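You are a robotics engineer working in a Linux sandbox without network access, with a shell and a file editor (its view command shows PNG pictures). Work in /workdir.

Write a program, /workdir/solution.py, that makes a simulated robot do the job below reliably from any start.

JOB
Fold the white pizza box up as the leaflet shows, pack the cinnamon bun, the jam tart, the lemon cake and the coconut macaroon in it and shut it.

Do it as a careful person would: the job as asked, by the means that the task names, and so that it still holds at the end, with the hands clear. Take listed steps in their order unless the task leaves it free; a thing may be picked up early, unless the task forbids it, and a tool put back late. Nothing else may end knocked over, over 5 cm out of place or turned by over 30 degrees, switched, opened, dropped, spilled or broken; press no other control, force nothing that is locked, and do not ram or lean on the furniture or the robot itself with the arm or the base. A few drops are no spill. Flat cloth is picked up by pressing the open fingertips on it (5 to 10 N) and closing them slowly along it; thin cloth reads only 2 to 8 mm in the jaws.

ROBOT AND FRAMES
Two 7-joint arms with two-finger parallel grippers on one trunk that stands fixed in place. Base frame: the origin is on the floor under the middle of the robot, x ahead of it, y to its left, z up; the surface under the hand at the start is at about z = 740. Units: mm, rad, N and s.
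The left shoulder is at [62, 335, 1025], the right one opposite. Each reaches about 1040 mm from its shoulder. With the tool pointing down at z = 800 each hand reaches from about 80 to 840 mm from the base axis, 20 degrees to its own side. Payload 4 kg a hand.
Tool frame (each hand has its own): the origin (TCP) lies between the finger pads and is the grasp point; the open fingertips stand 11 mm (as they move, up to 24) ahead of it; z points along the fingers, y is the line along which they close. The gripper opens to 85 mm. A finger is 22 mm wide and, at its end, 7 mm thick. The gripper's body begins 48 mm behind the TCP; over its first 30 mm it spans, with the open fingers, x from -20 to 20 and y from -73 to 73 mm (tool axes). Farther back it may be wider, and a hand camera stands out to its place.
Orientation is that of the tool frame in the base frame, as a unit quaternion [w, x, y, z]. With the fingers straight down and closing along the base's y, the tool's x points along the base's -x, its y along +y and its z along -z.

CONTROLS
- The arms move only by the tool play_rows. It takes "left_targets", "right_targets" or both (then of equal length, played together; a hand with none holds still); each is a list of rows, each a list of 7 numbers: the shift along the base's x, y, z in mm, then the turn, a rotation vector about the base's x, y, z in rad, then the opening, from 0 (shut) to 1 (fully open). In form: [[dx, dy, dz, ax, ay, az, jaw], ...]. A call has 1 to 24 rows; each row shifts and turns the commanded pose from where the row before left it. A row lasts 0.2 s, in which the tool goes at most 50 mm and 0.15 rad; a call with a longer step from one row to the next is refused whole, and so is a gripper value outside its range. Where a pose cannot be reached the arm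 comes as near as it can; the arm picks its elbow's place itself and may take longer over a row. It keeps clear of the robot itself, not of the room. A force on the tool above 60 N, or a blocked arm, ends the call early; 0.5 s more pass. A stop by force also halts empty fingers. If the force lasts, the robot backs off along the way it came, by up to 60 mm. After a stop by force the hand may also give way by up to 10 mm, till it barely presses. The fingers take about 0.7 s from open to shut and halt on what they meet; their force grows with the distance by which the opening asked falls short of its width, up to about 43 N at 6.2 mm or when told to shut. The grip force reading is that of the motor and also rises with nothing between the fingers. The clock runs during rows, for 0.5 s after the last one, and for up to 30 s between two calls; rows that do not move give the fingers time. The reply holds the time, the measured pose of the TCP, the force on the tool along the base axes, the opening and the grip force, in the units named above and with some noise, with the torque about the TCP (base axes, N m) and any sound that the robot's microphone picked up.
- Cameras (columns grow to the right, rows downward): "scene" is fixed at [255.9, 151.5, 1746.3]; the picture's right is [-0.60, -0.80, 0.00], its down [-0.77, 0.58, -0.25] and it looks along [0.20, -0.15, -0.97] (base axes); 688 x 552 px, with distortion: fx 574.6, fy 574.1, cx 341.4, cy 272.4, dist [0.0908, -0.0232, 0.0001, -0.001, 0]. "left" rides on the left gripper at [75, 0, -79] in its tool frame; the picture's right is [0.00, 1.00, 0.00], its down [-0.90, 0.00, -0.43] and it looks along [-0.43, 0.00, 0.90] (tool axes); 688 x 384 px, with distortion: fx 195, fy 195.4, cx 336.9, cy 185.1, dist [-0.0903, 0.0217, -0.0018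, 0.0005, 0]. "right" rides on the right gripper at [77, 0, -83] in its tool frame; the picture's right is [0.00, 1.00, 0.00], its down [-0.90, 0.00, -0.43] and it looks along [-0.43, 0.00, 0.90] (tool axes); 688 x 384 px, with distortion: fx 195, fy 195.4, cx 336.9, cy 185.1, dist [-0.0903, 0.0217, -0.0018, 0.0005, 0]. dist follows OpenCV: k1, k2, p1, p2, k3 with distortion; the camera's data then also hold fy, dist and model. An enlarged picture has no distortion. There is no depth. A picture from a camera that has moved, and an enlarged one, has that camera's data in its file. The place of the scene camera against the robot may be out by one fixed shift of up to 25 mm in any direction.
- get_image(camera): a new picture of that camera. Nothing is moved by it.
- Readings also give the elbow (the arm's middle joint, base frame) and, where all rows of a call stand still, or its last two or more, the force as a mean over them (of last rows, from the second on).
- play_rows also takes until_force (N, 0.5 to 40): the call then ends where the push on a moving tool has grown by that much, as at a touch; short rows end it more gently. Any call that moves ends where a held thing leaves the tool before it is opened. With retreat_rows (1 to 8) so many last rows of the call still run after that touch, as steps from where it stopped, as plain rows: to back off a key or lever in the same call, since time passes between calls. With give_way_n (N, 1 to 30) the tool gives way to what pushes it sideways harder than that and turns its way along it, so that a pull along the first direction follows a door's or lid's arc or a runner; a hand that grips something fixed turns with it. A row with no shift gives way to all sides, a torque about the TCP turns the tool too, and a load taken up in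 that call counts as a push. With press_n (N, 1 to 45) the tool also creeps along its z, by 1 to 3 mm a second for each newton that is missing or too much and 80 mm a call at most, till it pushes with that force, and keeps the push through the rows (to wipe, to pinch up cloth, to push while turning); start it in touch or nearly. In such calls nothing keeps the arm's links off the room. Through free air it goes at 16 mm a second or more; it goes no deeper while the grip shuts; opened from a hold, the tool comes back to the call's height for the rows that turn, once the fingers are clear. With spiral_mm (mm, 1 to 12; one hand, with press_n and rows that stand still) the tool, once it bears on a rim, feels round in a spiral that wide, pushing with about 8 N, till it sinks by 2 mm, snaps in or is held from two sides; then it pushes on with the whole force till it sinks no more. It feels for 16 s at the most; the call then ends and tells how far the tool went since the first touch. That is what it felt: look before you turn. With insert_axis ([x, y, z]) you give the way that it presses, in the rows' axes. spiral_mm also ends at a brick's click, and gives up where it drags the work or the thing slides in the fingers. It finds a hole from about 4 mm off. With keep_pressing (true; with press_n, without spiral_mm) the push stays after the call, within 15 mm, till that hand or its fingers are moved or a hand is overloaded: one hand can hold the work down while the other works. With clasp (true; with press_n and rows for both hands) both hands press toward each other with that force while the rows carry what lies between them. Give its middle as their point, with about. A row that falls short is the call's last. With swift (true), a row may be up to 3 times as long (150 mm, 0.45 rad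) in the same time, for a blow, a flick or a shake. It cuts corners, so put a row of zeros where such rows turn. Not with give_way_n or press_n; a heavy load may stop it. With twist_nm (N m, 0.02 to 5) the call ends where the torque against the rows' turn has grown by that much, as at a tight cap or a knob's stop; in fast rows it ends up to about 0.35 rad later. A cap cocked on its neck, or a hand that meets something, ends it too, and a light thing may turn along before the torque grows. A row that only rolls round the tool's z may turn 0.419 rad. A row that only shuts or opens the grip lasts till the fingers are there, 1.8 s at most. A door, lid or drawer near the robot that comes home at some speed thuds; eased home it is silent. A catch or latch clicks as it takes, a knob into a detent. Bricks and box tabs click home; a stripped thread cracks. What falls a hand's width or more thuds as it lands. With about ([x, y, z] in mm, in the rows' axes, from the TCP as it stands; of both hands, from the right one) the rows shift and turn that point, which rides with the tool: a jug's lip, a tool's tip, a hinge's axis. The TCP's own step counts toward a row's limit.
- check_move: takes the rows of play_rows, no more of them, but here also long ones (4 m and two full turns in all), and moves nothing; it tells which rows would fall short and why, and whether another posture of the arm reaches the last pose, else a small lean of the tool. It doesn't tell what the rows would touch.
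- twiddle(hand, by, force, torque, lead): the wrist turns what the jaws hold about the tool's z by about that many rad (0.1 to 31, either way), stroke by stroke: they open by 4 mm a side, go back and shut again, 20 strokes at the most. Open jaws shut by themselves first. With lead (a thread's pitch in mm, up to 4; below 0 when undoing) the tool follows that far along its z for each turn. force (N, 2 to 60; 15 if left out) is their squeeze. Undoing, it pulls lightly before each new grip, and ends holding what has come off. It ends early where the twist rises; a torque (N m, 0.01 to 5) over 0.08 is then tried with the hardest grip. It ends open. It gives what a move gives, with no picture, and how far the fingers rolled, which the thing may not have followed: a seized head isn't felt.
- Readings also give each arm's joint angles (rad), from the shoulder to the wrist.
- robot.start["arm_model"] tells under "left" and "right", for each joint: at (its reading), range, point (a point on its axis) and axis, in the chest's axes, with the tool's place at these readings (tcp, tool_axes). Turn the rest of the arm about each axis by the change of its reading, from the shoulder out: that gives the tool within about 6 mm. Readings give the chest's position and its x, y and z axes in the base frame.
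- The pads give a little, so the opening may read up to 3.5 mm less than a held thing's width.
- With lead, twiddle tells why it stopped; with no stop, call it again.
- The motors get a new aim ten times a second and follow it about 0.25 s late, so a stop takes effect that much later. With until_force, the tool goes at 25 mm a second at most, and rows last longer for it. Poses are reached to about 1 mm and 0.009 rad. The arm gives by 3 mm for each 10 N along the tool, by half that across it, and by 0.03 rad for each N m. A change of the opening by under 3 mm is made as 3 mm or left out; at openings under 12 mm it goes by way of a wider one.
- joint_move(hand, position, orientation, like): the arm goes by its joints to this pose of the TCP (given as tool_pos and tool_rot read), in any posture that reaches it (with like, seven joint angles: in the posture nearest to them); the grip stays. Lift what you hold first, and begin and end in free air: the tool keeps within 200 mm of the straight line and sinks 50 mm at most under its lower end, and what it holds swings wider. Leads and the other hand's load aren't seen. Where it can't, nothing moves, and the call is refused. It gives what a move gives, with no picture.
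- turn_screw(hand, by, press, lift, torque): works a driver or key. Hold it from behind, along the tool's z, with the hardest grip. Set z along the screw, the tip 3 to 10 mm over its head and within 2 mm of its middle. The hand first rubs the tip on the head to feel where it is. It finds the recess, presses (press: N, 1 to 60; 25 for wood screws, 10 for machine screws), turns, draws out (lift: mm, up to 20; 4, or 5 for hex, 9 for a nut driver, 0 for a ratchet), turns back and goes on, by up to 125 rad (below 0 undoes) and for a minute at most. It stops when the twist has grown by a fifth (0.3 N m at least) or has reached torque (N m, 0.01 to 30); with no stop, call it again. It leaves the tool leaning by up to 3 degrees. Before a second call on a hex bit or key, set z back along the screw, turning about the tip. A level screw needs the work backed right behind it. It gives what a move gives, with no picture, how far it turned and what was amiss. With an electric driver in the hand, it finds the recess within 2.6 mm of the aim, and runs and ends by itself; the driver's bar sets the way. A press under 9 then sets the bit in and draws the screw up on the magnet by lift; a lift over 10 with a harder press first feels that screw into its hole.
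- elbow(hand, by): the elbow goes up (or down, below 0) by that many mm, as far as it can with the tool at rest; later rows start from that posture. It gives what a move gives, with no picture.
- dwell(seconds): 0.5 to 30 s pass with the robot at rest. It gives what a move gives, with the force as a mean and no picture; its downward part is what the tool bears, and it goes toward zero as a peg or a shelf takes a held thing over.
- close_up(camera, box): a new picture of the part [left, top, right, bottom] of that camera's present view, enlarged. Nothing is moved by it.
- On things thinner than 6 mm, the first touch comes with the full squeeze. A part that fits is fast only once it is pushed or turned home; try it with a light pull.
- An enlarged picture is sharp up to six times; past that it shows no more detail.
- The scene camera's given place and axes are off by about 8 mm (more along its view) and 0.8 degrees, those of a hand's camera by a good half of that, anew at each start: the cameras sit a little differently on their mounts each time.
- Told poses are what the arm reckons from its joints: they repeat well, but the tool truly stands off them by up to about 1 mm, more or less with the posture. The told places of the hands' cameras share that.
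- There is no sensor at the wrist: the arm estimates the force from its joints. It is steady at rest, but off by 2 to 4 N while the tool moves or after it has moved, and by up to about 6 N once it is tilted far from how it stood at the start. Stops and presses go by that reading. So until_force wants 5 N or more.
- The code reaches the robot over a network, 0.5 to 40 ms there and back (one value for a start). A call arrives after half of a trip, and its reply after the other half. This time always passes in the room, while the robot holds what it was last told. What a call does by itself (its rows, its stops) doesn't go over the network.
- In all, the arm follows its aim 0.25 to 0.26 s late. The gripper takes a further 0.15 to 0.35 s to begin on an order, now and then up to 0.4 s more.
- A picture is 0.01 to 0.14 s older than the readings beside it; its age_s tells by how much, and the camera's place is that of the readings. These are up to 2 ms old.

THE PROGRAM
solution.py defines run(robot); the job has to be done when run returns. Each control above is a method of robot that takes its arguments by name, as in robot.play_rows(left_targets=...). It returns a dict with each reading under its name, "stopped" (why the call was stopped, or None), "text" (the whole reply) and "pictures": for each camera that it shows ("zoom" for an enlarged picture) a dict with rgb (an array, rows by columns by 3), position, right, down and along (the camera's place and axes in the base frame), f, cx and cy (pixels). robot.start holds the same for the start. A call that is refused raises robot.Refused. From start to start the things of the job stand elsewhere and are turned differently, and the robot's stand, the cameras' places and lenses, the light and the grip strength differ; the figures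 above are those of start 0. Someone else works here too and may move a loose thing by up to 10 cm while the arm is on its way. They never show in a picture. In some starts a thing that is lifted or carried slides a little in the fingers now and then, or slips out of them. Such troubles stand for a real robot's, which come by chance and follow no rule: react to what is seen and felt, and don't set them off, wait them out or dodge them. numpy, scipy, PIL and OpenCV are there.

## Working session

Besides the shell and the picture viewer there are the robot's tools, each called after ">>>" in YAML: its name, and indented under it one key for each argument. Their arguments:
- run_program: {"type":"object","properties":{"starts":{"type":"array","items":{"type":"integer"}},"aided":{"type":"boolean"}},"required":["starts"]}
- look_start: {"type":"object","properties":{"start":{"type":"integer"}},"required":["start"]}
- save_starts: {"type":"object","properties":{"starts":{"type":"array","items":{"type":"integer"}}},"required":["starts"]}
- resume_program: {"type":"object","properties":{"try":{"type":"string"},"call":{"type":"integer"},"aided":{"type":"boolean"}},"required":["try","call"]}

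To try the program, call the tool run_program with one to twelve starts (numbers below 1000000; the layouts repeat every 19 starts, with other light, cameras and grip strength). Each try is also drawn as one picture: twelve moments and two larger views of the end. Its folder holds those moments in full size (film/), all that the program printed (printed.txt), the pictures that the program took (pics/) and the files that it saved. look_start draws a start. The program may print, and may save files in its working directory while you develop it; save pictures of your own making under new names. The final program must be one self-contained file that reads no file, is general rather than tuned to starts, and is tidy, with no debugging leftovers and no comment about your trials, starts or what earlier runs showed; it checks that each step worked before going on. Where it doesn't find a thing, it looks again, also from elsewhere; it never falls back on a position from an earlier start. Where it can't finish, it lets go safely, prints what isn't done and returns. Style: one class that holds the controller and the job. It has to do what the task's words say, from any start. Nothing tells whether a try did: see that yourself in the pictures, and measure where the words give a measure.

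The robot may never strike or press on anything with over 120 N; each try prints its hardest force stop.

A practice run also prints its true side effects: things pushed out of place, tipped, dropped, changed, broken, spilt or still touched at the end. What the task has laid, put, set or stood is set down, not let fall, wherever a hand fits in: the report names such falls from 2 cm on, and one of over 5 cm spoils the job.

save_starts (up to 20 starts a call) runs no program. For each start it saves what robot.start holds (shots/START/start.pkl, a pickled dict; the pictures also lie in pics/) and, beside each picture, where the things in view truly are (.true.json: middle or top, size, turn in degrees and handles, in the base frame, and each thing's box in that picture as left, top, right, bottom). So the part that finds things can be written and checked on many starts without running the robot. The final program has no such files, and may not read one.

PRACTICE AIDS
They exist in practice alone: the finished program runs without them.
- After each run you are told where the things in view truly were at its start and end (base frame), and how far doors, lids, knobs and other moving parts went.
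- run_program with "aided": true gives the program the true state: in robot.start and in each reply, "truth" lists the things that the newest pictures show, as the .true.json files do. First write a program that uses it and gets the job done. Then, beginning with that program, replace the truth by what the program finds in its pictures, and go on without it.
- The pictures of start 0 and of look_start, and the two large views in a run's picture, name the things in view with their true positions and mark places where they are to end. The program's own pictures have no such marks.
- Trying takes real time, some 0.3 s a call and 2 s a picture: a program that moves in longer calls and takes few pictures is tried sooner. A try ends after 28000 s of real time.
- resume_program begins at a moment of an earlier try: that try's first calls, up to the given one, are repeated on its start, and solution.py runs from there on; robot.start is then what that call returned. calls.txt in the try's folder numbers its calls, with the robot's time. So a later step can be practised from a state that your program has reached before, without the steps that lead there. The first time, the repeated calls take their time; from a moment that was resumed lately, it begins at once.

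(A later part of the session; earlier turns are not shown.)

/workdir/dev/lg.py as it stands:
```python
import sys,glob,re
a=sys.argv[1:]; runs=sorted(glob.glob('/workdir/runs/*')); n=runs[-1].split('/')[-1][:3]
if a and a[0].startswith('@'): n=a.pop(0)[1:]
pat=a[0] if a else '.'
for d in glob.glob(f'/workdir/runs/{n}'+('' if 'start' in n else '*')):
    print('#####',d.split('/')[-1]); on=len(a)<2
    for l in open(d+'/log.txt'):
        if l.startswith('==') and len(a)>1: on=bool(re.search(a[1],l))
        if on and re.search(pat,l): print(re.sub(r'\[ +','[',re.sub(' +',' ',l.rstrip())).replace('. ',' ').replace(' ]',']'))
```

>>> run_program:
  starts: [3,8,18,16,15,14,1,12]
  aided: true

```text
start 3: the program ran to its end; ended at 810 s after 452 calls; force stops 0; side effects: none; picture: runs/042_start3/film.png
truly, at the start (base frame, mm): white pizza box middle [499.0, -278.0, 741.0], turned 177.0 degrees; cinnamon bun middle [423.0, 219.0, 759.0], turned -113.0 degrees; white pizza box inside top [499.0, -279.0, 743.0], turned 177.0 degrees; jam tart middle [391.0, 142.0, 759.0], turned -33.0 degrees; lemon cake middle [501.0, 186.0, 760.0], turned 47.0 degrees; coconut macaroon middle [468.0, 109.0, 761.0], turned 127.0 degrees; white pizza box front wall middle [505.0, -172.0, 742.0], turned to 0.0 degrees (shut 90.0, open 0.0); white pizza box wall top middle [506.0, -144.0, 742.0], turned to -0.0 degrees (shut 90.0, open 0.0); white pizza box inner wall middle [508.0, -116.0, 742.0], turned to -0.0 degrees (shut 90.0, open 0.0); white pizza box left front ear middle [606.0, -176.0, 741.0], turned to -0.0 degrees (shut 90.0, open 0.0); pizza box leaflet middle [730.0, -207.0, 873.0], turned -94.0 degrees; white pizza box right front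 ear middle [404.0, -165.0, 742.0], turned to 0.0 degrees (shut 90.0, open 0.0); white pizza box left side middle [600.0, -283.0, 741.0], turned to -0.0 degrees (shut 90.0, open 0.0); white pizza box right side middle [398.0, -272.0, 741.0], turned to 0.0 degrees (shut 90.0, open 0.0); small cake board middle [446.0, 164.0, 744.0], turned 67.0 degrees; white pizza box back wall middle [493.0, -384.0, 742.0], turned to 0.3 degrees (shut 90.0, open 0.0)
truly, at the end (base frame, mm): white pizza box middle [425.0, -236.0, 741.0], turned -174.0 degrees; cinnamon bun middle [456.0, -264.0, 753.0], turned -114.0 degrees; white pizza box inside top [425.0, -238.0, 743.0], turned -174.0 degrees; jam tart middle [395.0, -214.0, 753.0], turned -31.0 degrees; lemon cake middle [401.0, -270.0, 754.0], turned 46.0 degrees; coconut macaroon middle [449.0, -208.0, 755.0], turned 127.0 degrees; white pizza box right back ear middle [385.0, -320.0, 766.0], turned to 89.7 degrees (shut 90.0, open 0.0); white pizza box back wall middle [434.0, -318.0, 766.0], turned to 87.4 degrees (shut 90.0, open 0.0); white pizza box left back ear middle [483.0, -308.0, 766.0], turned to 89.9 degrees (shut 90.0, open 0.0); white pizza box lid middle [426.0, -243.0, 791.0], turned to 91.9 degrees (shut 90.0, open 0.0); white pizza box right lid wing middle [355.0, -248.0, 773.0], turned to 92.8 degrees (shut 90.0, open 0.0); white pizza box right side middle [349.0, -245.0, 766.0], turned to 90.0 degrees (shut 90.0, open 0.0); white pizza box left lid wing middle [496.0, -232.0, 773.0], turned to 92.1 degrees (shut 90.0, open 0.0); white pizza box left side middle [501.0, -228.0, 766.0], turned to 90.0 degrees (shut 90.0, open 0.0); small red t-shirt middle [663.0, -591.0, 770.0], its own corners (two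 of the hem, then the upper outer ends) [[592.0, -606.0, 741.0], [662.0, -595.0, 741.0], [723.0, -698.0, 741.0], [590.0, -499.0, 741.0]], the middle of its top edge [755.0, -610.0, 746.0], 23% lying open; white pizza box wall top middle [416.0, -158.0, 790.0], turned to 93.4 degrees (shut 90.0, open 0.0)
truly, parts that move: white pizza box front wall turns from 90 (shut) to 0 (open) degrees: 0 at the start, 0 to 90.8 on the way, 89.4 at the end; white pizza box wall top turns from 90 (shut) to 0 (open) degrees: -0 at the start, -0.6 to 96.7 on the way, 93.4 at the end; white pizza box inner wall turns from 90 (shut) to 0 (open) degrees: -0 at the start, -1.5 to 107.5 on the way, 85.8 at the end; white pizza box left front ear turns from 90 (shut) to 0 (open) degrees: -0 at the start, -72.8 to 150.1 on the way, 89.6 at the end; white pizza box right front ear turns from 90 (shut) to 0 (open) degrees: 0 at the start, -70.4 to 148.5 on the way, 89.6 at the end; white pizza box left side turns from 90 (shut) to 0 (open) degrees: -0 at the start, -0 to 159.1 on the way, 90 at the end; white pizza box right side turns from 90 (shut) to 0 (open) degrees: 0 at the start, 0 to 158.3 on the way, 90 at the end; white pizza box back wall turns from 90 (shut) to 0 (open) degrees: 0.3 at the start, -0.4 to 90.5 on the way, 87.4 at the end

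start 8: the program ran to its end; ended at 586 s after 341 calls; force stops 0; side effects: none; picture: runs/042_start8/film.png
truly, at the start (base frame, mm): white pizza box middle [619.0, -272.0, 741.0], turned 158.0 degrees; cinnamon bun middle [530.0, 26.0, 759.0], turned 48.0 degrees; white pizza box inside top [619.0, -274.0, 743.0], turned 158.0 degrees; jam tart middle [587.0, 88.0, 759.0], turned 128.0 degrees; lemon cake middle [468.0, 82.0, 760.0], turned -152.0 degrees; coconut macaroon middle [524.0, 144.0, 761.0], turned -72.0 degrees; white pizza box right back ear middle [487.0, -333.0, 741.0], turned to 0.0 degrees (shut 90.0, open 0.0); white pizza box back wall middle [580.0, -371.0, 741.0], turned to -0.0 degrees (shut 90.0, open 0.0); white pizza box right lid wing middle [457.0, -434.0, 741.0], turned to 0.0 degrees (shut 90.0, open 0.0); white pizza box lid middle [543.0, -465.0, 741.0], turned to 0.0 degrees (shut 90.0, open 0.0); white pizza box right side middle [525.0, -235.0, 741.0], turned to -0.0 degrees (shut 90.0, open 0.0); white pizza box left back ear middle [674.0, -408.0, 741.0], turned to 0.0 degrees (shut 90.0, open 0.0); white pizza box left lid wing middle [626.0, -501.0, 741.0], turned to 0.0 degrees (shut 90.0, open 0.0); white pizza box lid flap middle [508.0, -554.0, 741.0], turned to 0.0 degrees (shut 90.0, open 0.0); small cake board middle [527.0, 85.0, 744.0], turned -132.0 degrees; white pizza box left side middle [714.0, -309.0, 741.0], turned to -0.0 degrees (shut 90.0, open 0.0)
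truly, at the end (base frame, mm): white pizza box middle [549.0, -324.0, 741.0], turned 179.0 degrees; cinnamon bun middle [530.0, 26.0, 759.0], turned 48.0 degrees; white pizza box inside top [549.0, -326.0, 743.0], turned 179.0 degrees; jam tart middle [587.0, 88.0, 759.0], turned 128.0 degrees; lemon cake middle [468.0, 82.0, 760.0], turned -152.0 degrees; coconut macaroon middle [524.0, 144.0, 761.0], turned -72.0 degrees; white pizza box inner wall middle [551.0, -196.0, 778.0], turned to 81.5 degrees (shut 90.0, open 0.0); white pizza box right front ear middle [501.0, -243.0, 769.0], turned to 86.9 degrees (shut 90.0, open 0.0); white pizza box front wall middle [551.0, -218.0, 747.0], turned to 12.6 degrees (shut 90.0, open 0.0); white pizza box left front ear middle [597.0, -245.0, 766.0], turned to 87.2 degrees (shut 90.0, open 0.0); white pizza box left back ear middle [597.0, -406.0, 766.0], turned to 84.5 degrees (shut 90.0, open 0.0); white pizza box right back ear middle [496.0, -401.0, 769.0], turned to 90.3 degrees (shut 90.0, open 0.0); white pizza box right side middle [470.0, -323.0, 766.0], turned to 84.5 degrees (shut 90.0, open 0.0); white pizza box back wall middle [547.0, -430.0, 745.0], turned to 7.4 degrees (shut 90.0, open 0.0); white pizza box lid middle [546.0, -530.0, 755.0], turned to -2.5 degrees (shut 90.0, open 0.0); white pizza box left side middle [625.0, -325.0, 766.0], turned to 90.7 degrees (shut 90.0, open 0.0)
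truly, parts that move: white pizza box right back ear turns from 90 (shut) to 0 (open) degrees: 0 at the start, -25.4 to 165 on the way, 90.3 at the end; white pizza box back wall turns from 90 (shut) to 0 (open) degrees: -0 at the start, -2 to 35.1 on the way, 7.4 at the end; white pizza box right lid wing turns from 90 (shut) to 0 (open) degrees: 0 at the start, 0 to 0 on the way, 0 at the end; white pizza box lid turns from 90 (shut) to 0 (open) degrees: 0 at the start, -2.5 to 0 on the way, -2.5 at the end; white pizza box right side turns from 90 (shut) to 0 (open) degrees: -0 at the start, -0 to 145.4 on the way, 84.5 at the end; white pizza box left back ear turns from 90 (shut) to 0 (open) degrees: 0 at the start, -73.4 to 161.1 on the way, 84.5 at the end; white pizza box left lid wing turns from 90 (shut) to 0 (open) degrees: 0 at the start, 0 to 0 on the way, 0 at the end; white pizza box lid flap turns from 90 (shut) to 0 (open) degrees: 0 at the start, 0 to 0 on the way, 0 at the end

start 18: the program ran to its end; ended at 506 s after 290 calls; force stops 1, the hardest at 60 N; side effects: cake box lid is still touched; picture: runs/042_start18/film.png
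truly, at the start (base frame, mm): white pizza box middle [382.0, -202.0, 741.0], turned 11.0 degrees; cinnamon bun middle [509.0, 250.0, 759.0], turned 133.0 degrees; white pizza box inside top [382.0, -201.0, 743.0], turned 11.0 degrees; jam tart middle [452.0, 312.0, 759.0], turned -147.0 degrees; lemon cake middle [448.0, 193.0, 760.0], turned -67.0 degrees; coconut macaroon middle [390.0, 254.0, 761.0], turned 13.0 degrees; small cake board middle [450.0, 252.0, 744.0], turned -47.0 degrees; white pizza box right back ear middle [461.0, -79.0, 741.0], turned to 0.0 degrees (shut 90.0, open 0.0); white pizza box back wall middle [362.0, -98.0, 741.0], turned to -0.0 degrees (shut 90.0, open 0.0); white pizza box right lid wing middle [431.0, 22.0, 741.0], turned to 0.0 degrees (shut 90.0, open 0.0); white pizza box right side middle [481.0, -183.0, 741.0], turned to -0.0 degrees (shut 90.0, open 0.0); white pizza box lid middle [342.0, 1.0, 741.0], turned to 0.0 degrees (shut 90.0, open 0.0); white pizza box left back ear middle [263.0, -118.0, 741.0], turned to 0.0 degrees (shut 90.0, open 0.0); white pizza box left lid wing middle [252.0, -13.0, 741.0], turned to 0.0 degrees (shut 90.0, open 0.0); white pizza box lid flap middle [323.0, 96.0, 741.0], turned to 0.0 degrees (shut 90.0, open 0.0); pizza box leaflet middle [757.0, -156.0, 873.0], turned -78.0 degrees
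truly, at the end (base frame, mm): white pizza box middle [405.0, -213.0, 742.0], turned 0.0 degrees; cinnamon bun middle [510.0, 271.0, 759.0], turned 133.0 degrees; white pizza box inside top [405.0, -212.0, 743.0], turned 0.0 degrees; jam tart middle [452.0, 332.0, 759.0], turned -147.0 degrees; lemon cake middle [449.0, 213.0, 760.0], turned -67.0 degrees; coconut macaroon middle [391.0, 274.0, 761.0], turned 14.0 degrees; white pizza box lid middle [405.0, -6.0, 741.0], turned to 0.1 degrees (shut 90.0, open 0.0); white pizza box back wall middle [405.0, -107.0, 741.0], turned to -0.0 degrees (shut 90.0, open 0.0); white pizza box lid flap middle [406.0, 90.0, 741.0], turned to 0.0 degrees (shut 90.0, open 0.0); white pizza box left back ear middle [356.0, -137.0, 766.0], turned to 94.8 degrees (shut 90.0, open 0.0); white pizza box right back ear middle [454.0, -137.0, 766.0], turned to 93.1 degrees (shut 90.0, open 0.0); white pizza box left lid wing middle [315.0, -3.0, 742.0], turned to 0.1 degrees (shut 90.0, open 0.0); white pizza box right lid wing middle [496.0, -3.0, 742.0], turned to 0.1 degrees (shut 90.0, open 0.0); white pizza box left side middle [328.0, -213.0, 766.0], turned to 89.1 degrees (shut 90.0, open 0.0); white pizza box right side middle [481.0, -214.0, 766.0], turned to 90.3 degrees (shut 90.0, open 0.0); small cake board middle [451.0, 274.0, 744.0], turned -47.0 degrees
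truly, parts that move: white pizza box right back ear turns from 90 (shut) to 0 (open) degrees: 0 at the start, -72.4 to 159.9 on the way, 93.1 at the end; white pizza box back wall turns from 90 (shut) to 0 (open) degrees: -0 at the start, -0.8 to 2.5 on the way, -0 at the end; white pizza box right lid wing turns from 90 (shut) to 0 (open) degrees: 0 at the start, 0 to 0.1 on the way, 0.1 at the end; white pizza box right side turns from 90 (shut) to 0 (open) degrees: -0 at the start, -0 to 159 on the way, 90.3 at the end; white pizza box lid turns from 90 (shut) to 0 (open) degrees: 0 at the start, 0 to 0.1 on the way, 0.1 at the end; white pizza box left back ear turns from 90 (shut) to 0 (open) degrees: 0 at the start, -72.8 to 162.7 on the way, 94.8 at the end; white pizza box left lid wing turns from 90 (shut) to 0 (open) degrees: 0 at the start, 0 to 0.1 on the way, 0.1 at the end; white pizza box lid flap turns from 90 (shut) to 0 (open) degrees: 0 at the start, 0 to 0 on the way, 0 at the end

start 16: the program ran to its end; ended at 894 s after 503 calls; force stops 0; side effects: none; picture: runs/042_start16/film.png
truly, at the start (base frame, mm): white pizza box middle [328.0, -187.0, 741.0], turned -154.0 degrees; cinnamon bun middle [423.0, 121.0, 759.0], turned 115.0 degrees; white pizza box inside top [328.0, -188.0, 743.0], turned -154.0 degrees; jam tart middle [387.0, 197.0, 759.0], turned -165.0 degrees; lemon cake middle [347.0, 85.0, 760.0], turned -85.0 degrees; coconut macaroon middle [311.0, 161.0, 761.0], turned -5.0 degrees; white pizza box left lid wing middle [501.0, -337.0, 741.0], turned to 0.0 degrees (shut 90.0, open 0.0); white pizza box lid middle [418.0, -373.0, 741.0], turned to 0.0 degrees (shut 90.0, open 0.0);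 white pizza box left back ear middle [465.0, -238.0, 741.0], turned to 0.0 degrees (shut 90.0, open 0.0); white pizza box lid flap middle [460.0, -460.0, 741.0], turned to 0.0 degrees (shut 90.0, open 0.0); white pizza box back wall middle [374.0, -282.0, 741.0], turned to -0.0 degrees (shut 90.0, open 0.0); white pizza box right lid wing middle [337.0, -416.0, 741.0], turned to 0.0 degrees (shut 90.0, open 0.0); white pizza box left side middle [419.0, -143.0, 741.0], turned to -0.0 degrees (shut 90.0, open 0.0); white pizza box right back ear middle [283.0, -326.0, 741.0], turned to 0.0 degrees (shut 90.0, open 0.0); small cake board middle [367.0, 141.0, 744.0], turned -65.0 degrees; small red t-shirt middle [673.0, -551.0, 772.0], its own corners (two of the hem, then the upper outer ends) [[594.0, -555.0, 741.0], [666.0, -547.0, 741.0], [722.0, -649.0, 741.0], [618.0, -474.0, 741.0]], the middle of its top edge [757.0, -573.0, 745.0], 20% lying open
truly, at the end (base frame, mm): white pizza box middle [395.0, -203.0, 741.0], turned -166.0 degrees; cinnamon bun middle [429.0, -225.0, 753.0], turned 115.0 degrees; white pizza box inside top [395.0, -204.0, 743.0], turned -166.0 degrees; jam tart middle [362.0, -185.0, 753.0], turned -166.0 degrees; lemon cake middle [375.0, -240.0, 754.0], turned -84.0 degrees; coconut macaroon middle [414.0, -170.0, 755.0], turned -5.0 degrees; white pizza box right back ear middle [365.0, -287.0, 766.0], turned to 97.7 degrees (shut 90.0, open 0.0); white pizza box back wall middle [415.0, -282.0, 766.0], turned to 88.6 degrees (shut 90.0, open 0.0); white pizza box left back ear middle [461.0, -264.0, 766.0], turned to 96.7 degrees (shut 90.0, open 0.0); white pizza box lid middle [396.0, -209.0, 788.0], turned to 93.0 degrees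 (shut 90.0, open 0.0); white pizza box right lid wing middle [328.0, -223.0, 770.0], turned to 96.8 degrees (shut 90.0, open 0.0); white pizza box right side middle [321.0, -221.0, 766.0], turned to 89.6 degrees (shut 90.0, open 0.0); small red t-shirt middle [673.0, -551.0, 772.0], its own corners (two of the hem, then the upper outer ends) [[594.0, -555.0, 741.0], [666.0, -547.0, 741.0], [722.0, -649.0, 741.0], [618.0, -474.0, 741.0]], the middle of its top edge [757.0, -573.0, 745.0], 20% lying open; white pizza box left lid wing middle [463.0, -189.0, 770.0], turned to 98.0 degrees (shut 90.0, open 0.0); white pizza box left side middle [469.0, -184.0, 766.0], turned to 90.0 degrees (shut 90.0, open 0.0); white pizza box wall top middle [376.0, -126.0, 791.0], turned to 80.5 degrees (shut 90.0, open 0.0)
truly, parts that move: white pizza box left lid wing turns from 90 (shut) to 0 (open) degrees: 0 at the start, 0 to 167.5 on the way, 98 at the end; white pizza box lid turns from 90 (shut) to 0 (open) degrees: 0 at the start, -1.5 to 93 on the way, 93 at the end; white pizza box left back ear turns from 90 (shut) to 0 (open) degrees: 0 at the start, -74.3 to 165.3 on the way, 96.7 at the end; white pizza box lid flap turns from 90 (shut) to 0 (open) degrees: 0 at the start, -1.8 to 110.5 on the way, 87 at the end; white pizza box back wall turns from 90 (shut) to 0 (open) degrees: -0 at the start, -0.2 to 90.7 on the way, 88.6 at the end; white pizza box right lid wing turns from 90 (shut) to 0 (open) degrees: 0 at the start, 0 to 166 on the way, 96.8 at the end; white pizza box left side turns from 90 (shut) to 0 (open) degrees: -0 at the start, -0 to 159.6 on the way, 90 at the end; white pizza box right back ear turns from 90 (shut) to 0 (open) degrees: 0 at the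 start, -46.6 to 167.8 on the way, 97.7 at the end

start 15: the program ran to its end; ended at 877 s after 486 calls; force stops 0; side effects: none; picture: runs/042_start15/film.png
truly, at the start (base frame, mm): white pizza box middle [619.0, -294.0, 742.0], turned -160.0 degrees; cinnamon bun middle [533.0, -11.0, 759.0], turned 90.0 degrees; white pizza box inside top [619.0, -295.0, 743.0], turned -160.0 degrees; jam tart middle [533.0, 73.0, 759.0], turned 170.0 degrees; lemon cake middle [449.0, -11.0, 760.0], turned -110.0 degrees; coconut macaroon middle [449.0, 73.0, 761.0], turned -30.0 degrees; small cake board middle [491.0, 31.0, 744.0], turned -90.0 degrees; white pizza box right side middle [523.0, -328.0, 742.0], turned to 0.0 degrees (shut 90.0, open 0.0); white pizza box right back ear middle [559.0, -427.0, 742.0], turned to 0.0 degrees (shut 90.0, open 0.0); white pizza box right front ear middle [487.0, -227.0, 742.0], turned to -0.0 degrees (shut 90.0, open 0.0); white pizza box back wall middle [655.0, -394.0, 742.0], turned to 0.2 degrees (shut 90.0, open 0.0); white pizza box right lid wing middle [604.0, -523.0, 743.0], turned to -0.0 degrees (shut 90.0, open 0.0); white pizza box inner wall middle [564.0, -142.0, 742.0], turned to 0.0 degrees (shut 90.0, open 0.0); white pizza box front wall middle [583.0, -194.0, 742.0], turned to -0.0 degrees (shut 90.0, open 0.0); white pizza box wall top middle [573.0, -168.0, 742.0], turned to 0.0 degrees (shut 90.0, open 0.0); white pizza box lid middle [689.0, -489.0, 743.0], turned to 0.5 degrees (shut 90.0, open 0.0)
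truly, at the end (base frame, mm): white pizza box middle [467.0, -200.0, 741.0], turned -174.0 degrees; cinnamon bun middle [498.0, -230.0, 753.0], turned 90.0 degrees; white pizza box inside top [467.0, -202.0, 743.0], turned -174.0 degrees; jam tart middle [437.0, -179.0, 753.0], turned 170.0 degrees; lemon cake middle [443.0, -233.0, 754.0], turned -111.0 degrees; coconut macaroon middle [490.0, -171.0, 755.0], turned -29.0 degrees; white pizza box right back ear middle [426.0, -282.0, 766.0], turned to 92.8 degrees (shut 90.0, open 0.0); white pizza box back wall middle [475.0, -282.0, 766.0], turned to 87.9 degrees (shut 90.0, open 0.0); white pizza box left back ear middle [524.0, -272.0, 766.0], turned to 92.7 degrees (shut 90.0, open 0.0); white pizza box lid middle [468.0, -207.0, 789.0], turned to 93.3 degrees (shut 90.0, open 0.0); white pizza box right lid wing middle [398.0, -211.0, 770.0], turned to 96.1 degrees (shut 90.0, open 0.0); white pizza box right side middle [391.0, -208.0, 766.0], turned to 89.5 degrees (shut 90.0, open 0.0); white pizza box left lid wing middle [537.0, -197.0, 770.0], turned to 95.3 degrees (shut 90.0, open 0.0); white pizza box left side middle [543.0, -193.0, 766.0], turned to 89.5 degrees (shut 90.0, open 0.0); white pizza box wall top middle [459.0, -122.0, 791.0], turned to 89.7 degrees (shut 90.0, open 0.0); white pizza box lid flap middle [460.0, -130.0, 767.0], turned to 86.4 degrees (shut 90.0, open 0.0)
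truly, parts that move: white pizza box right side turns from 90 (shut) to 0 (open) degrees: 0 at the start, 0 to 148.9 on the way, 89.5 at the end; white pizza box right back ear turns from 90 (shut) to 0 (open) degrees: 0 at the start, -36.5 to 160.7 on the way, 92.8 at the end; white pizza box right front ear turns from 90 (shut) to 0 (open) degrees: -0 at the start, -36.5 to 149.1 on the way, 89.6 at the end; white pizza box back wall turns from 90 (shut) to 0 (open) degrees: 0.2 at the start, -0.7 to 90.6 on the way, 87.9 at the end; white pizza box right lid wing turns from 90 (shut) to 0 (open) degrees: -0 at the start, -0 to 164.3 on the way, 96.1 at the end; white pizza box inner wall turns from 90 (shut) to 0 (open) degrees: 0 at the start, -0.6 to 121.5 on the way, 89.5 at the end; white pizza box front wall turns from 90 (shut) to 0 (open) degrees: -0 at the start, -0 to 92.3 on the way, 89.4 at the end; white pizza box wall top turns from 90 (shut) to 0 (open) degrees: 0 at the start, -1.7 to 93 on the way, 89.7 at the end

start 14: the program ran to its end; ended at 892 s after 487 calls; force stops 0; side effects: small tee was pushed out of place; picture: runs/042_start14/film.png
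truly, at the start (base frame, mm): white pizza box middle [611.0, -271.0, 741.0], turned -155.0 degrees; cinnamon bun middle [538.0, 165.0, 759.0], turned -165.0 degrees; white pizza box inside top [612.0, -272.0, 743.0], turned -155.0 degrees; jam tart middle [457.0, 144.0, 759.0], turned -85.0 degrees; lemon cake middle [560.0, 83.0, 760.0], turned -5.0 degrees; coconut macaroon middle [478.0, 62.0, 761.0], turned 75.0 degrees; white pizza box right front ear middle [474.0, -217.0, 742.0], turned to 0.0 degrees (shut 90.0, open 0.0); white pizza box right side middle [520.0, -314.0, 741.0], turned to 0.0 degrees (shut 90.0, open 0.0); small cake board middle [508.0, 114.0, 744.0], turned 15.0 degrees; white pizza box front wall middle [566.0, -175.0, 742.0], turned to 0.0 degrees (shut 90.0, open 0.0); white pizza box wall top middle [554.0, -150.0, 742.0], turned to 0.0 degrees (shut 90.0, open 0.0); white pizza box inner wall middle [542.0, -125.0, 742.0], turned to 0.0 degrees (shut 90.0, open 0.0); white pizza box right back ear middle [566.0, -410.0, 741.0], turned to 0.0 degrees (shut 90.0, open 0.0); white pizza box back wall middle [657.0, -367.0, 742.0], turned to 0.1 degrees (shut 90.0, open 0.0); white pizza box left front ear middle [656.0, -130.0, 741.0], turned to -0.0 degrees (shut 90.0, open 0.0); white pizza box left side middle [703.0, -227.0, 741.0], turned to 0.0 degrees (shut 90.0, open 0.0)
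truly, at the end (base frame, mm): white pizza box middle [539.0, -116.0, 741.0], turned -177.0 degrees; cinnamon bun middle [567.0, -146.0, 753.0], turned -166.0 degrees; white pizza box inside top [539.0, -117.0, 743.0], turned -177.0 degrees; jam tart middle [509.0, -92.0, 753.0], turned -87.0 degrees; lemon cake middle [512.0, -147.0, 754.0], turned -5.0 degrees; coconut macaroon middle [566.0, -87.0, 755.0], turned 74.0 degrees; white pizza box right back ear middle [494.0, -196.0, 766.0], turned to 90.3 degrees (shut 90.0, open 0.0); white pizza box back wall middle [543.0, -198.0, 766.0], turned to 87.5 degrees (shut 90.0, open 0.0); white pizza box left back ear middle [592.0, -191.0, 766.0], turned to 90.0 degrees (shut 90.0, open 0.0); white pizza box right lid wing middle [468.0, -123.0, 771.0], turned to 92.4 degrees (shut 90.0, open 0.0)
truly, parts that move: white pizza box right front ear turns from 90 (shut) to 0 (open) degrees: 0 at the start, -74.5 to 147.6 on the way, 89.6 at the end; white pizza box right side turns from 90 (shut) to 0 (open) degrees: 0 at the start, 0 to 159.6 on the way, 90 at the end; white pizza box front wall turns from 90 (shut) to 0 (open) degrees: 0 at the start, 0 to 90.7 on the way, 89.4 at the end; white pizza box wall top turns from 90 (shut) to 0 (open) degrees: 0 at the start, -1.2 to 97.6 on the way, 88.7 at the end; white pizza box inner wall turns from 90 (shut) to 0 (open) degrees: 0 at the start, -0.8 to 109 on the way, 90.5 at the end; white pizza box right back ear turns from 90 (shut) to 0 (open) degrees: 0 at the start, -74.4 to 161.9 on the way, 90.3 at the end; white pizza box back wall turns from 90 (shut) to 0 (open) degrees: 0.1 at the start, -0.1 to 90.5 on the way, 87.5 at the end; white pizza box left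 front ear turns from 90 (shut) to 0 (open) degrees: -0 at the start, -70.1 to 152.7 on the way, 89.6 at the end

start 1: the program ran to its end; ended at 941 s after 504 calls; force stops 0; side effects: none; picture: runs/042_start1/film.png
truly, at the start (base frame, mm): white pizza box middle [404.0, -196.0, 741.0], turned -173.0 degrees; cinnamon bun middle [508.0, 32.0, 759.0], turned 8.0 degrees; white pizza box inside top [404.0, -198.0, 743.0], turned -173.0 degrees; jam tart middle [591.0, 43.0, 759.0], turned 88.0 degrees; lemon cake middle [497.0, 115.0, 760.0], turned 168.0 degrees; coconut macaroon middle [580.0, 126.0, 761.0], turned -112.0 degrees; small cake board middle [544.0, 79.0, 744.0], turned -172.0 degrees; white pizza box left back ear middle [516.0, -289.0, 741.0], turned to 0.0 degrees (shut 90.0, open 0.0); white pizza box left side middle [504.0, -184.0, 741.0], turned to -0.0 degrees (shut 90.0, open 0.0); white pizza box back wall middle [416.0, -302.0, 741.0], turned to -0.0 degrees (shut 90.0, open 0.0); white pizza box left lid wing middle [519.0, -394.0, 741.0], turned to 0.0 degrees (shut 90.0, open 0.0); white pizza box left front ear middle [491.0, -77.0, 741.0], turned to -0.0 degrees (shut 90.0, open 0.0); white pizza box inner wall middle [384.0, -36.0, 741.0], turned to 0.0 degrees (shut 90.0, open 0.0); white pizza box lid middle [428.0, -402.0, 741.0], turned to 0.0 degrees (shut 90.0, open 0.0); white pizza box front wall middle [391.0, -91.0, 741.0], turned to -0.0 degrees (shut 90.0, open 0.0); white pizza box right back ear middle [316.0, -313.0, 741.0], turned to 0.0 degrees (shut 90.0, open 0.0)
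truly, at the end (base frame, mm): white pizza box middle [504.0, -148.0, 741.0], turned -176.0 degrees; cinnamon bun middle [535.0, -177.0, 753.0], turned 20.0 degrees; white pizza box inside top [504.0, -150.0, 743.0], turned -176.0 degrees; jam tart middle [475.0, -125.0, 753.0], turned 99.0 degrees; lemon cake middle [477.0, -179.0, 754.0], turned -180.0 degrees; coconut macaroon middle [529.0, -120.0, 755.0], turned -100.0 degrees; white pizza box right back ear middle [461.0, -230.0, 766.0], turned to 90.4 degrees (shut 90.0, open 0.0); white pizza box back wall middle [510.0, -231.0, 766.0], turned to 87.5 degrees (shut 90.0, open 0.0); white pizza box left back ear middle [558.0, -223.0, 766.0], turned to 90.5 degrees (shut 90.0, open 0.0); white pizza box right lid wing middle [434.0, -157.0, 771.0], turned to 94.6 degrees (shut 90.0, open 0.0); white pizza box lid middle [504.0, -155.0, 790.0], turned to 92.7 degrees (shut 90.0, open 0.0); white pizza box right side middle [428.0, -154.0, 766.0], turned to 90.4 degrees (shut 90.0, open 0.0)
truly, parts that move: white pizza box left back ear turns from 90 (shut) to 0 (open) degrees: 0 at the start, -73.2 to 162.9 on the way, 90.5 at the end; white pizza box left side turns from 90 (shut) to 0 (open) degrees: -0 at the start, -0 to 159.2 on the way, 90 at the end; white pizza box back wall turns from 90 (shut) to 0 (open) degrees: -0 at the start, -0.2 to 90.6 on the way, 87.5 at the end; white pizza box left lid wing turns from 90 (shut) to 0 (open) degrees: 0 at the start, 0 to 162.6 on the way, 95 at the end; white pizza box left front ear turns from 90 (shut) to 0 (open) degrees: -0 at the start, -73.2 to 148.9 on the way, 89.6 at the end; white pizza box inner wall turns from 90 (shut) to 0 (open) degrees: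 0 at the start, 0 to 109 on the way, 92.2 at the end; white pizza box lid turns from 90 (shut) to 0 (open) degrees: 0 at the start, -1.5 to 92.7 on the way, 92.7 at the end; white pizza box front wall turns from 90 (shut) to 0 (open) degrees: -0 at the start, -0.1 to 90.7 on the way, 89.4 at the end

start 12: the program ran to its end; ended at 857 s after 468 calls; force stops 0; side effects: none; picture: runs/042_start12/film.png
truly, at the start (base frame, mm): white pizza box middle [518.0, -2.0, 741.0], turned -166.0 degrees; cinnamon bun middle [597.0, 335.0, 759.0], turned -111.0 degrees; white pizza box inside top [518.0, -4.0, 743.0], turned -166.0 degrees; jam tart middle [567.0, 257.0, 759.0], turned -31.0 degrees; lemon cake middle [675.0, 305.0, 760.0], turned 49.0 degrees; coconut macaroon middle [645.0, 227.0, 761.0], turned 129.0 degrees; small cake board middle [621.0, 281.0, 744.0], turned 69.0 degrees; white pizza box right side middle [420.0, -28.0, 741.0], turned to -0.0 degrees (shut 90.0, open 0.0); white pizza box right back ear middle [446.0, -130.0, 741.0], turned to 0.0 degrees (shut 90.0, open 0.0); white pizza box right front ear middle [393.0, 77.0, 741.0], turned to -0.0 degrees (shut 90.0, open 0.0); white pizza box back wall middle [544.0, -105.0, 741.0], turned to -0.0 degrees (shut 90.0, open 0.0); white pizza box front wall middle [491.0, 100.0, 741.0], turned to -0.0 degrees (shut 90.0, open 0.0); white pizza box right lid wing middle [482.0, -229.0, 741.0], turned to 0.0 degrees (shut 90.0, open 0.0); white pizza box wall top middle [484.0, 127.0, 741.0], turned to -0.0 degrees (shut 90.0, open 0.0); white pizza box inner wall middle [478.0, 154.0, 741.0], turned to 0.0 degrees (shut 90.0, open 0.0); white pizza box left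 front ear middle [589.0, 127.0, 741.0], turned to -0.0 degrees (shut 90.0, open 0.0)
truly, at the end (base frame, mm): white pizza box middle [513.0, -48.0, 741.0], turned 180.0 degrees; cinnamon bun middle [541.0, -77.0, 753.0], turned -111.0 degrees; white pizza box inside top [513.0, -50.0, 743.0], turned 180.0 degrees; jam tart middle [485.0, -22.0, 753.0], turned -30.0 degrees; lemon cake middle [484.0, -80.0, 754.0], turned 51.0 degrees; coconut macaroon middle [540.0, -24.0, 755.0], turned 127.0 degrees; small cake board middle [621.0, 281.0, 744.0], turned 69.0 degrees; white pizza box right back ear middle [465.0, -126.0, 765.0], turned to 90.5 degrees (shut 90.0, open 0.0)
truly, parts that move: white pizza box right side turns from 90 (shut) to 0 (open) degrees: -0 at the start, -0 to 159.2 on the way, 91 at the end; white pizza box right back ear turns from 90 (shut) to 0 (open) degrees: 0 at the start, -73 to 157.1 on the way, 90.5 at the end; white pizza box right front ear turns from 90 (shut) to 0 (open) degrees: -0 at the start, -73.1 to 151.6 on the way, 89.6 at the end; white pizza box back wall turns from 90 (shut) to 0 (open) degrees: -0 at the start, -0.8 to 90.5 on the way, 89.1 at the end; white pizza box front wall turns from 90 (shut) to 0 (open) degrees: -0 at the start, -0.1 to 90.6 on the way, 89.4 at the end; white pizza box right lid wing turns from 90 (shut) to 0 (open) degrees: 0 at the start, 0 to 159.4 on the way, 93.2 at the end; white pizza box wall top turns from 90 (shut) to 0 (open) degrees: -0 at the start, -1.6 to 95 on the way, 91.7 at the end; white pizza box inner wall turns from 90 (shut) to 0 (open) degrees: 0 at the start, -0.1 to 124.9 on the way, 87.5 at the end
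```

```bash
cd /workdir; python3 dev/lg.py 'BAD|FAILED|real|refused|reach|blocked' | cut -c1-220
```

```text
##### 042_start8
110 see stand_up 0.80 mv7 nS=101 nBE=-5 err(-0.3,0.7,0.1) nS-34 nFE-10 nBE+5 BAD
163 see fold_ears 0.85 mv0 nBE=-1 nS=83 err(-0.3,0.8,0.1) nBE+8 BAD
308 see fold_front NOT-OK 0.03 mv0 FW=51 err(-39.3,-4.7,-0.9) FW-18 IW-11 BAD
310 see hold NOT-OK 0.07 mv0 err(-0.2,0.6,0.2) nBE+6 BAD
341 see fold_front 0.59 mv80 FW=3 err(0.7,-0.1,0.1) FW-10 IW+9 BW-9 fBE+8 BAD
FAILED JobFailed('the tabs do not go into their slots')
real 960 sim 586.1
##### 042_start16
real 1288 sim 893.9
##### 042_start12
71 see stand_up 0.82 mv0 nS=109 nBE=-39 err(-1.6,1.8,-0.2) nS+15 nFE+20 BAD
338 see take_end 0.81 mv1 FL=88 err(-1.2,0.3,-0.2) FL+27 BAD
real 1248 sim 856.9
##### 042_start18
206 see crease_inner NOT-OK 0.26 mv0 FW=52 IW=25 err(0.6,-38.7,0.0) IW+26 BAD
FAILED JobFailed('an end of the blank cannot be lifted')
real 852 sim 505.5
##### 042_start1
122 see stand_up 0.82 mv0 nS=109 nBE=-38 err(-0.3,-0.1,-0.0) nS+15 nFE+19 BAD
 ! 298 play_rows ['fold_lid', 'stand_up', 'lift_edge', 'trim'] ['stopped in row 1 (left hand): the arm was blocked; the commanded pose is now the measured one']
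487 see shut 0.79 mv3 LID=86 BW=94 err(-0.7,6.0,-0.2) LID-7 BAD
real 1364 sim 940.7
##### 042_start14
284 see fold_back 0.73 mv1 FL=91 err(-1.1,0.7,-0.4) IW-5 FL+29 BAD
real 1362 sim 891.6
##### 042_start15
306 see fold_back 0.68 mv1 FL=90 err(-1.3,1.2,-0.3) FL+28 BAD
real 1621 sim 876.5
##### 042_start3
71 see stand_up 0.65 mv0 nS=109 nBE=-37 err(0.1,1.0,0.1) nS+16 nFE+18 BAD
real 1431 sim 809.6
```

```bash
cd /workdir && python3 dev/lg.py @042_start8 . 'fold_sides|fold_front' | grep -v 'see \(hold\|lift\)' | cut -c1-190 | head -90
```

```text
##### 042_start8
== fold_sides call 30 t 56.9
35 hold l[2.9 -30.8 7.6] P[0 -1 -23] box(-0.1,-1.8,-0.1)
38 see stand_up 0.95 mv1 err(-0.4,1.1,0.2)
42 push l[1.8 -31.6 7.5] P[4 0 -25] r[92.1 6.8 3.5] P[-13 0 -3] w57.6/6.8 box(-3.4,-2.3,1.2)
 |-1 r43 N13 T-3 |4 r43 N14 T-2 |9 r42 N11 T-0 |25 r31 N0 T-1
51 see stand_up 0.97 mv1 err(-0.4,0.9,0.1)
55 push l[5.6 -31.9 7.8] P[5 -1 -25] r[93.2 5.7 3.7] P[-15 0 -5] w58.3/6.8 box(-2.0,-2.3,0.9)
 |-0 r44 N15 T-5 |2 r44 N16 T-1 |6 r44 N12 T1 |13 r43 N12 T2 |28 r34 N-0 T-1
65 see stand_up 0.97 mv1 err(-0.1,1.1,0.1)
69 push l[7.5 -32.4 7.7] P[6 -1 -24] r[92.8 5.1 3.4] P[-15 0 -6] w58.3/7.4 box(-2.5,-2.3,0.9)
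 |-1 r44 N15 T-6 |3 r42 N12 T0 |8 r42 N13 T1 |13 r41 N14 T2 |18 r41 N13 T4 |38 r32 N1 T-3
84 hold l[2.8 -31.5 7.7] P[1 -1 -23] box(-0.5,-1.0,-0.0) nS2
87 see stand_up 0.94 mv1 err(-0.3,1.1,0.1)
91 push l[2.8 -32.3 7.7] P[2 1 -28] r[93.8 5.9 3.9] P[-13 -1 -1] w58.0/5.9 box(-1.8,-1.7,0.6)
 |2 r45 N13 T-1 |7 r45 N12 T-1 |12 r43 N14 T2 |17 r43 N12 T3 |23 r42 N16 T5 |34 r42 N12 T7 |45 r43 N16 T6 |58 r45 N17 T7
104 bent r[51.3 2.9 23.5] P[-14 -2 -16] box(-5.2,-4.3,3.7) nS141 nFE-11 nBE-11
110 see stand_up 0.80 mv7 nS=101 nBE=-5 err(-0.3,0.7,0.1) nS-34 nFE-10 nBE+5 BAD
115 slid [647.7 -267.4 170.7] [527.7 -237.4 186] r[191.6 28.9 19.6] P[0 -1 -1] w2.9/31.6 box(123.4,-11.4,15.4) nS90 nFE-10 nBE-10
118 see slide_box 0.72 mv1 err(-0.6,0.9,0.1) nS+51
124 hold l[1 -32 6.8] P[-1 0 -26] box(-0.3,-0.2,-0.0) nS84
127 see stand_up 0.79 mv1 err(-0.3,1.4,0.2) nS+52
131 push l[2.5 -33.7 6.8] P[-6 0 -32] r[-93.7 4.3 3] P[16 0 -3] w58.3/7.6 box(1.9,-1.6,-0.5)
 |-1 r45 N15 T-3 |2 r45 N15 T-0 |8 r44 N14 T1 |12 r44 N14 T2 |18 r42 N14 T4 |23 r42 N14 T2 |34 r43 N13 T3 |45 r43 N14 T4 |56 r44 N15 T5
145 bent r[-50.3 4.8 26.6] P[11 0 -12] box(3.9,-1.8,-1.2) fS141 fFE-12 fBE-12
151 see stand_up 0.68 mv4 fS=84 fBE=-10 err(-0.3,1.2,0.1) nS+55 fFE-10
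154 bent r[-48.3 3 25.5] P[8 0 -23] box(0.5,-1.2,-0.2) fS147 fFE-28 fBE-28
160 see stand_up 0.66 mv0 fS=93 fBE=-40 err(-0.4,1.0,0.1) nS+55 fFE+19
== fold_front call 207 t 348.4
210 see take_end 0.82 mv0 err(-0.2,-0.1,0.0)
214 push l[-1.8 -154.4 3.5] P[0 15 -4] w58.3/8.8 r[0.6 30.2 6] P[-1 -5 -33] box(0.2,0.3,-0.0) fFE88
 |-0 r45 N15 T-5 |1 r45 N15 T-1 |6 r44 N17 T-0 |13 r45 N14 T1 |20 r44 N15 T2 |29 r44 N14 T4 |42 r45 N15 T5 |56 r46 N14 T5 |68 r47 N12 T4
227 scoop l[-0.1 -142.2 14.1] P[0 -6 -1] w3.2/31.5 box(0.1,-0.4,0.0) FW4 WT8 IW47
228 hoist l[0 -80.3 68.6] P[-1 10 7] w2.9/32.0 box(0.3,-0.6,-0.0 tilt1) FW91 WT-1 IW1 nFE98 fFE105
233 see raise_front 0.81 mv0 FW=52 IW=14 err(-0.3,-0.4,0.1) IW-2
236 over l[-0.5 -73.4 65.7] P[1 2 -2] box(0.3,0.4,-0.2) WT10 IW42 nFE91 fFE90
237 over l[-0.4 -68.5 59.7] P[0 2 -8] box(0.3,0.4,-0.2) WT24 IW53 nFE92 fS90 fFE94
238 over l[-0.5 -65.9 54.4] P[0 -1 -10] box(0.3,0.5,-0.1) WT47 nFE95 fFE92
239 down l[0 -45.9 36.1] P[2 0 -5] box(0.3,0.5,-0.1) WT52 IW76 fFE95
244 see crease_inner 0.83 mv1 FW=51 IW=24 err(-0.1,0.4,0.1)
247 hook l[-1.1 -71.6 60.5] P[0 1 0] w46.4/0.0 box(0.0,-0.5,-0.0) FW86 WT29 IW43 nFE89 fFE89
248 roll l[-0.5 -64.1 44.6] P[-1 1 -1] w43.6/0.7 box(-0.0,-0.5,-0.1) FW89 WT38 IW55
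249 roll l[-1.8 -68.7 31.6] P[-1 1 -5] w29.2/2.0 box(0.0,-0.4,-0.0) FW90 WT49 IW86 nS85 nFE93
 ! 250 play_rows ['stages', 'fold_front', 'roll_inner'] ['stopped in row 4 (left hand): the held thing left the tool; the commanded pose is now the measured one']
252 roll l[0.4 -71.3 25.3] P[-3 2 -3] w24.8/5.5 box(-0.6,-0.2,0.3) WT44 IW105 nFE90
 ! 253 play_rows ['stages', 'fold_front', 'roll_inner'] ['stopped in row 4 (left hand): the held thing left the tool; the commanded pose is now the measured one']
255 deep l[-0.7 -72.7 13.7] P[0 0 -2] w20.5/1.8 box(-0.7,0.5,0.1) WT49 IW114 nS87
258 squeezed l[0 -79.2 12.1] P[-1 1 0] w10.1/9.5 box(0.0,-1.1,-0.1) WT56 IW122
261 cage l[-44 -79.5 12.7] P[-1 2 1] w9.4/12.2 box(-39.2,-1.3,0.3) WT58 nBE90
264 press l[-44.7 -79.4 13] P[-2 -1 1] w9.4/12.5 r[41.4 -82 66.1] P[0 1 -3] box(-39.7,-1.0,0.0) WT60 IW120
265 press l[-44.7 -79.4 13] P[-2 -1 1] w9.4/13.1 r[43.7 -81 59.7] P[0 0 -3] box(-39.7,-1.0,0.0)
266 press l[-44.7 -79.4 13.1] P[-2 -1 1] w9.4/12.9 r[45.2 -80.4 55.5] P[0 1 -3] box(-39.7,-1.0,0.0)
267 press l[-44.6 -79.3 13.2] P[-1 -1 1] w9.4/12.1 r[46.1 -79.6 50.4] P[0 1 -5] box(-39.8,-0.7,0.1)
268 press l[-44.6 -79.4 12.8] P[-2 -1 1] w9.4/12.5 r[47.5 -80 48.5] P[0 1 -8] box(-39.8,-0.7,0.1)
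274 see fold_front 0.88 mv40 FW=51 err(0.1,-0.4,0.2) FW-2 nBE+6
280 hold r[-0.8 32.9 5.7] P[-1 0 -24] box(0.4,-0.4,-0.1) FW52 WT34 IW72 nS84 nFE87 fFE88
283 hook l[0.9 -69.9 63.8] P[1 1 0] w45.7/0.0 box(0.5,-0.4,0.0) FW89 nFE90 fFE90
284 roll l[1.5 -63.9 47.2] P[0 3 1] w43.2/1.1 box(0.5,-0.2,0.1)
285 roll l[0.2 -68.5 32.7] P[1 1 -2] w30.2/1.3 box(0.3,-0.1,0.2) WT40 IW93 nFE92
286 roll l[0.7 -72.7 30.5] P[-1 4 -8] w22.0/9.2 box(0.3,-0.2,0.2) IW107 nFE90
 ! 287 play_rows ['stages', 'fold_front', 'roll_inner'] ['stopped in row 4 (left hand): the held thing left the tool; the commanded pose is now the measured one']
289 deep l[-1.1 -73.2 14.6] P[-3 3 -3] w20.2/3.1 box(-0.2,0.3,-0.1) WT50 IW112 nS87
292 squeezed l[-1.1 -78.3 12] P[0 2 0] w9.7/7.5 box(-0.1,-0.2,0.0) WT58 IW121
295 cage l[-45.8 -80.4 12.7] P[1 2 2] w10.8/20.8 box(-3.2,-3.4,-0.9) WT56
298 press l[-46 -78.6 12.7] P[0 1 2] w9.4/16.8 r[37.3 -81.4 76.7] P[-1 0 -3] box(-4.6,-0.7,-0.4 tilt4) WT60 BW-2
299 press l[-46 -78.6 12.7] P[0 1 2] w9.4/16.4 r[39.1 -79.9 70.8] P[1 0 -3] box(-4.6,-0.7,-0.4 tilt4)
300 press l[-46 -78.6 12.7] P[0 1 2] w9.4/16.1 r[40 -79.9 66.8] P[0 2 -3] box(-4.6,-0.7,-0.4 tilt4)
301 press l[-46 -78.6 12.7] P[0 1 2] w9.4/16.2 r[41.8 -79.1 61.6] P[0 1 -4] box(-4.8,-0.7,-0.3 tilt4)
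302 press l[-46 -78.6 12.6] P[0 1 2] w9.4/16.4 r[42.7 -78.8 59.3] P[1 2 -4] box(-4.8,-0.7,-0.3 tilt4)
308 see fold_front NOT-OK 0.03 mv0 FW=51 err(-39.3,-4.7,-0.9) FW-18 IW-11 BAD
313 hold r[-4.6 34.5 18.4] P[0 0 -5] box(0.1,-6.1,-0.1 tilt41) FW42 WT-5 IW128 BW35 nS90 nFE87
316 hook l[-1 -69.6 62.7] P[-2 0 1] w45.7/0.0 box(7.7,38.4,1.8) FW46 WT14 IW74 BW10 nS84 fFE87 fBE84
317 roll l[-1.9 -62.7 47.4] P[1 1 -1] w42.8/0.3 box(7.7,38.4,1.7) FW49 WT19 IW93
 ! 318 play_rows ['stages', 'fold_front', 'roll_inner'] ['stopped in row 7 (left hand): the held thing left the tool; the commanded pose is now the measured one']
320 roll l[-2.3 -64.5 38] P[1 0 -10] w32.4/1.6 box(7.8,38.2,1.1 tilt8) FW33 WT23 IW104 nS91
321 roll l[0.3 -72.3 23] P[0 2 -1] w20.5/0.1 box(8.7,40.6,1.4) FW17 WT31 IW128 BW6 nS84
322 deep l[0 -72.7 11.5] P[2 1 -2] w20.5/0.0 box(8.1,44.7,1.4) FW5 IW141
325 squeezed l[0 -77.4 11.8] P[1 0 -1] w8.6/0.1 box(8.1,44.5,1.4) FW-0 WT28 IW138
328 cage l[-45.1 -77.4 12.9] P[0 0 -2] w6.1/0.1 box(-19.5,51.0,-6.8) WT24 IW129
331 press l[-45.3 -78.3 12.8] P[0 0 -2] w5.8/0.1 r[37.2 -80 76.6] P[-2 2 -2] box(-19.5,51.0,-6.8)
332 press l[-45.3 -78.3 12.8] P[0 0 -2] w5.8/0.0 r[39.1 -78.9 70] P[-1 0 -4] box(-19.5,51.0,-6.8)
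333 press l[-45.3 -78.3 12.8] P[0 0 -2] w5.8/0.0 r[40.7 -79 65.5] P[-2 0 -1] box(-19.5,51.0,-6.8)
334 press l[-45.3 -78.3 12.8] P[0 0 -2] w5.8/0.2 r[42 -77.6 61.5] P[1 -1 -4] box(-19.5,51.0,-6.8)
335 press l[-45.3 -78.3 12.8] P[0 0 -2] w5.8/0.0 r[43.7 -77.8 58] P[-1 0 -3] box(-19.5,51.0,-6.8)
341 see fold_front 0.59 mv80 FW=3 err(0.7,-0.1,0.1) FW-10 IW+9 BW-9 fBE+8 BAD
FAILED JobFailed('the tabs do not go into their slots')
real 960 sim 586.1
```

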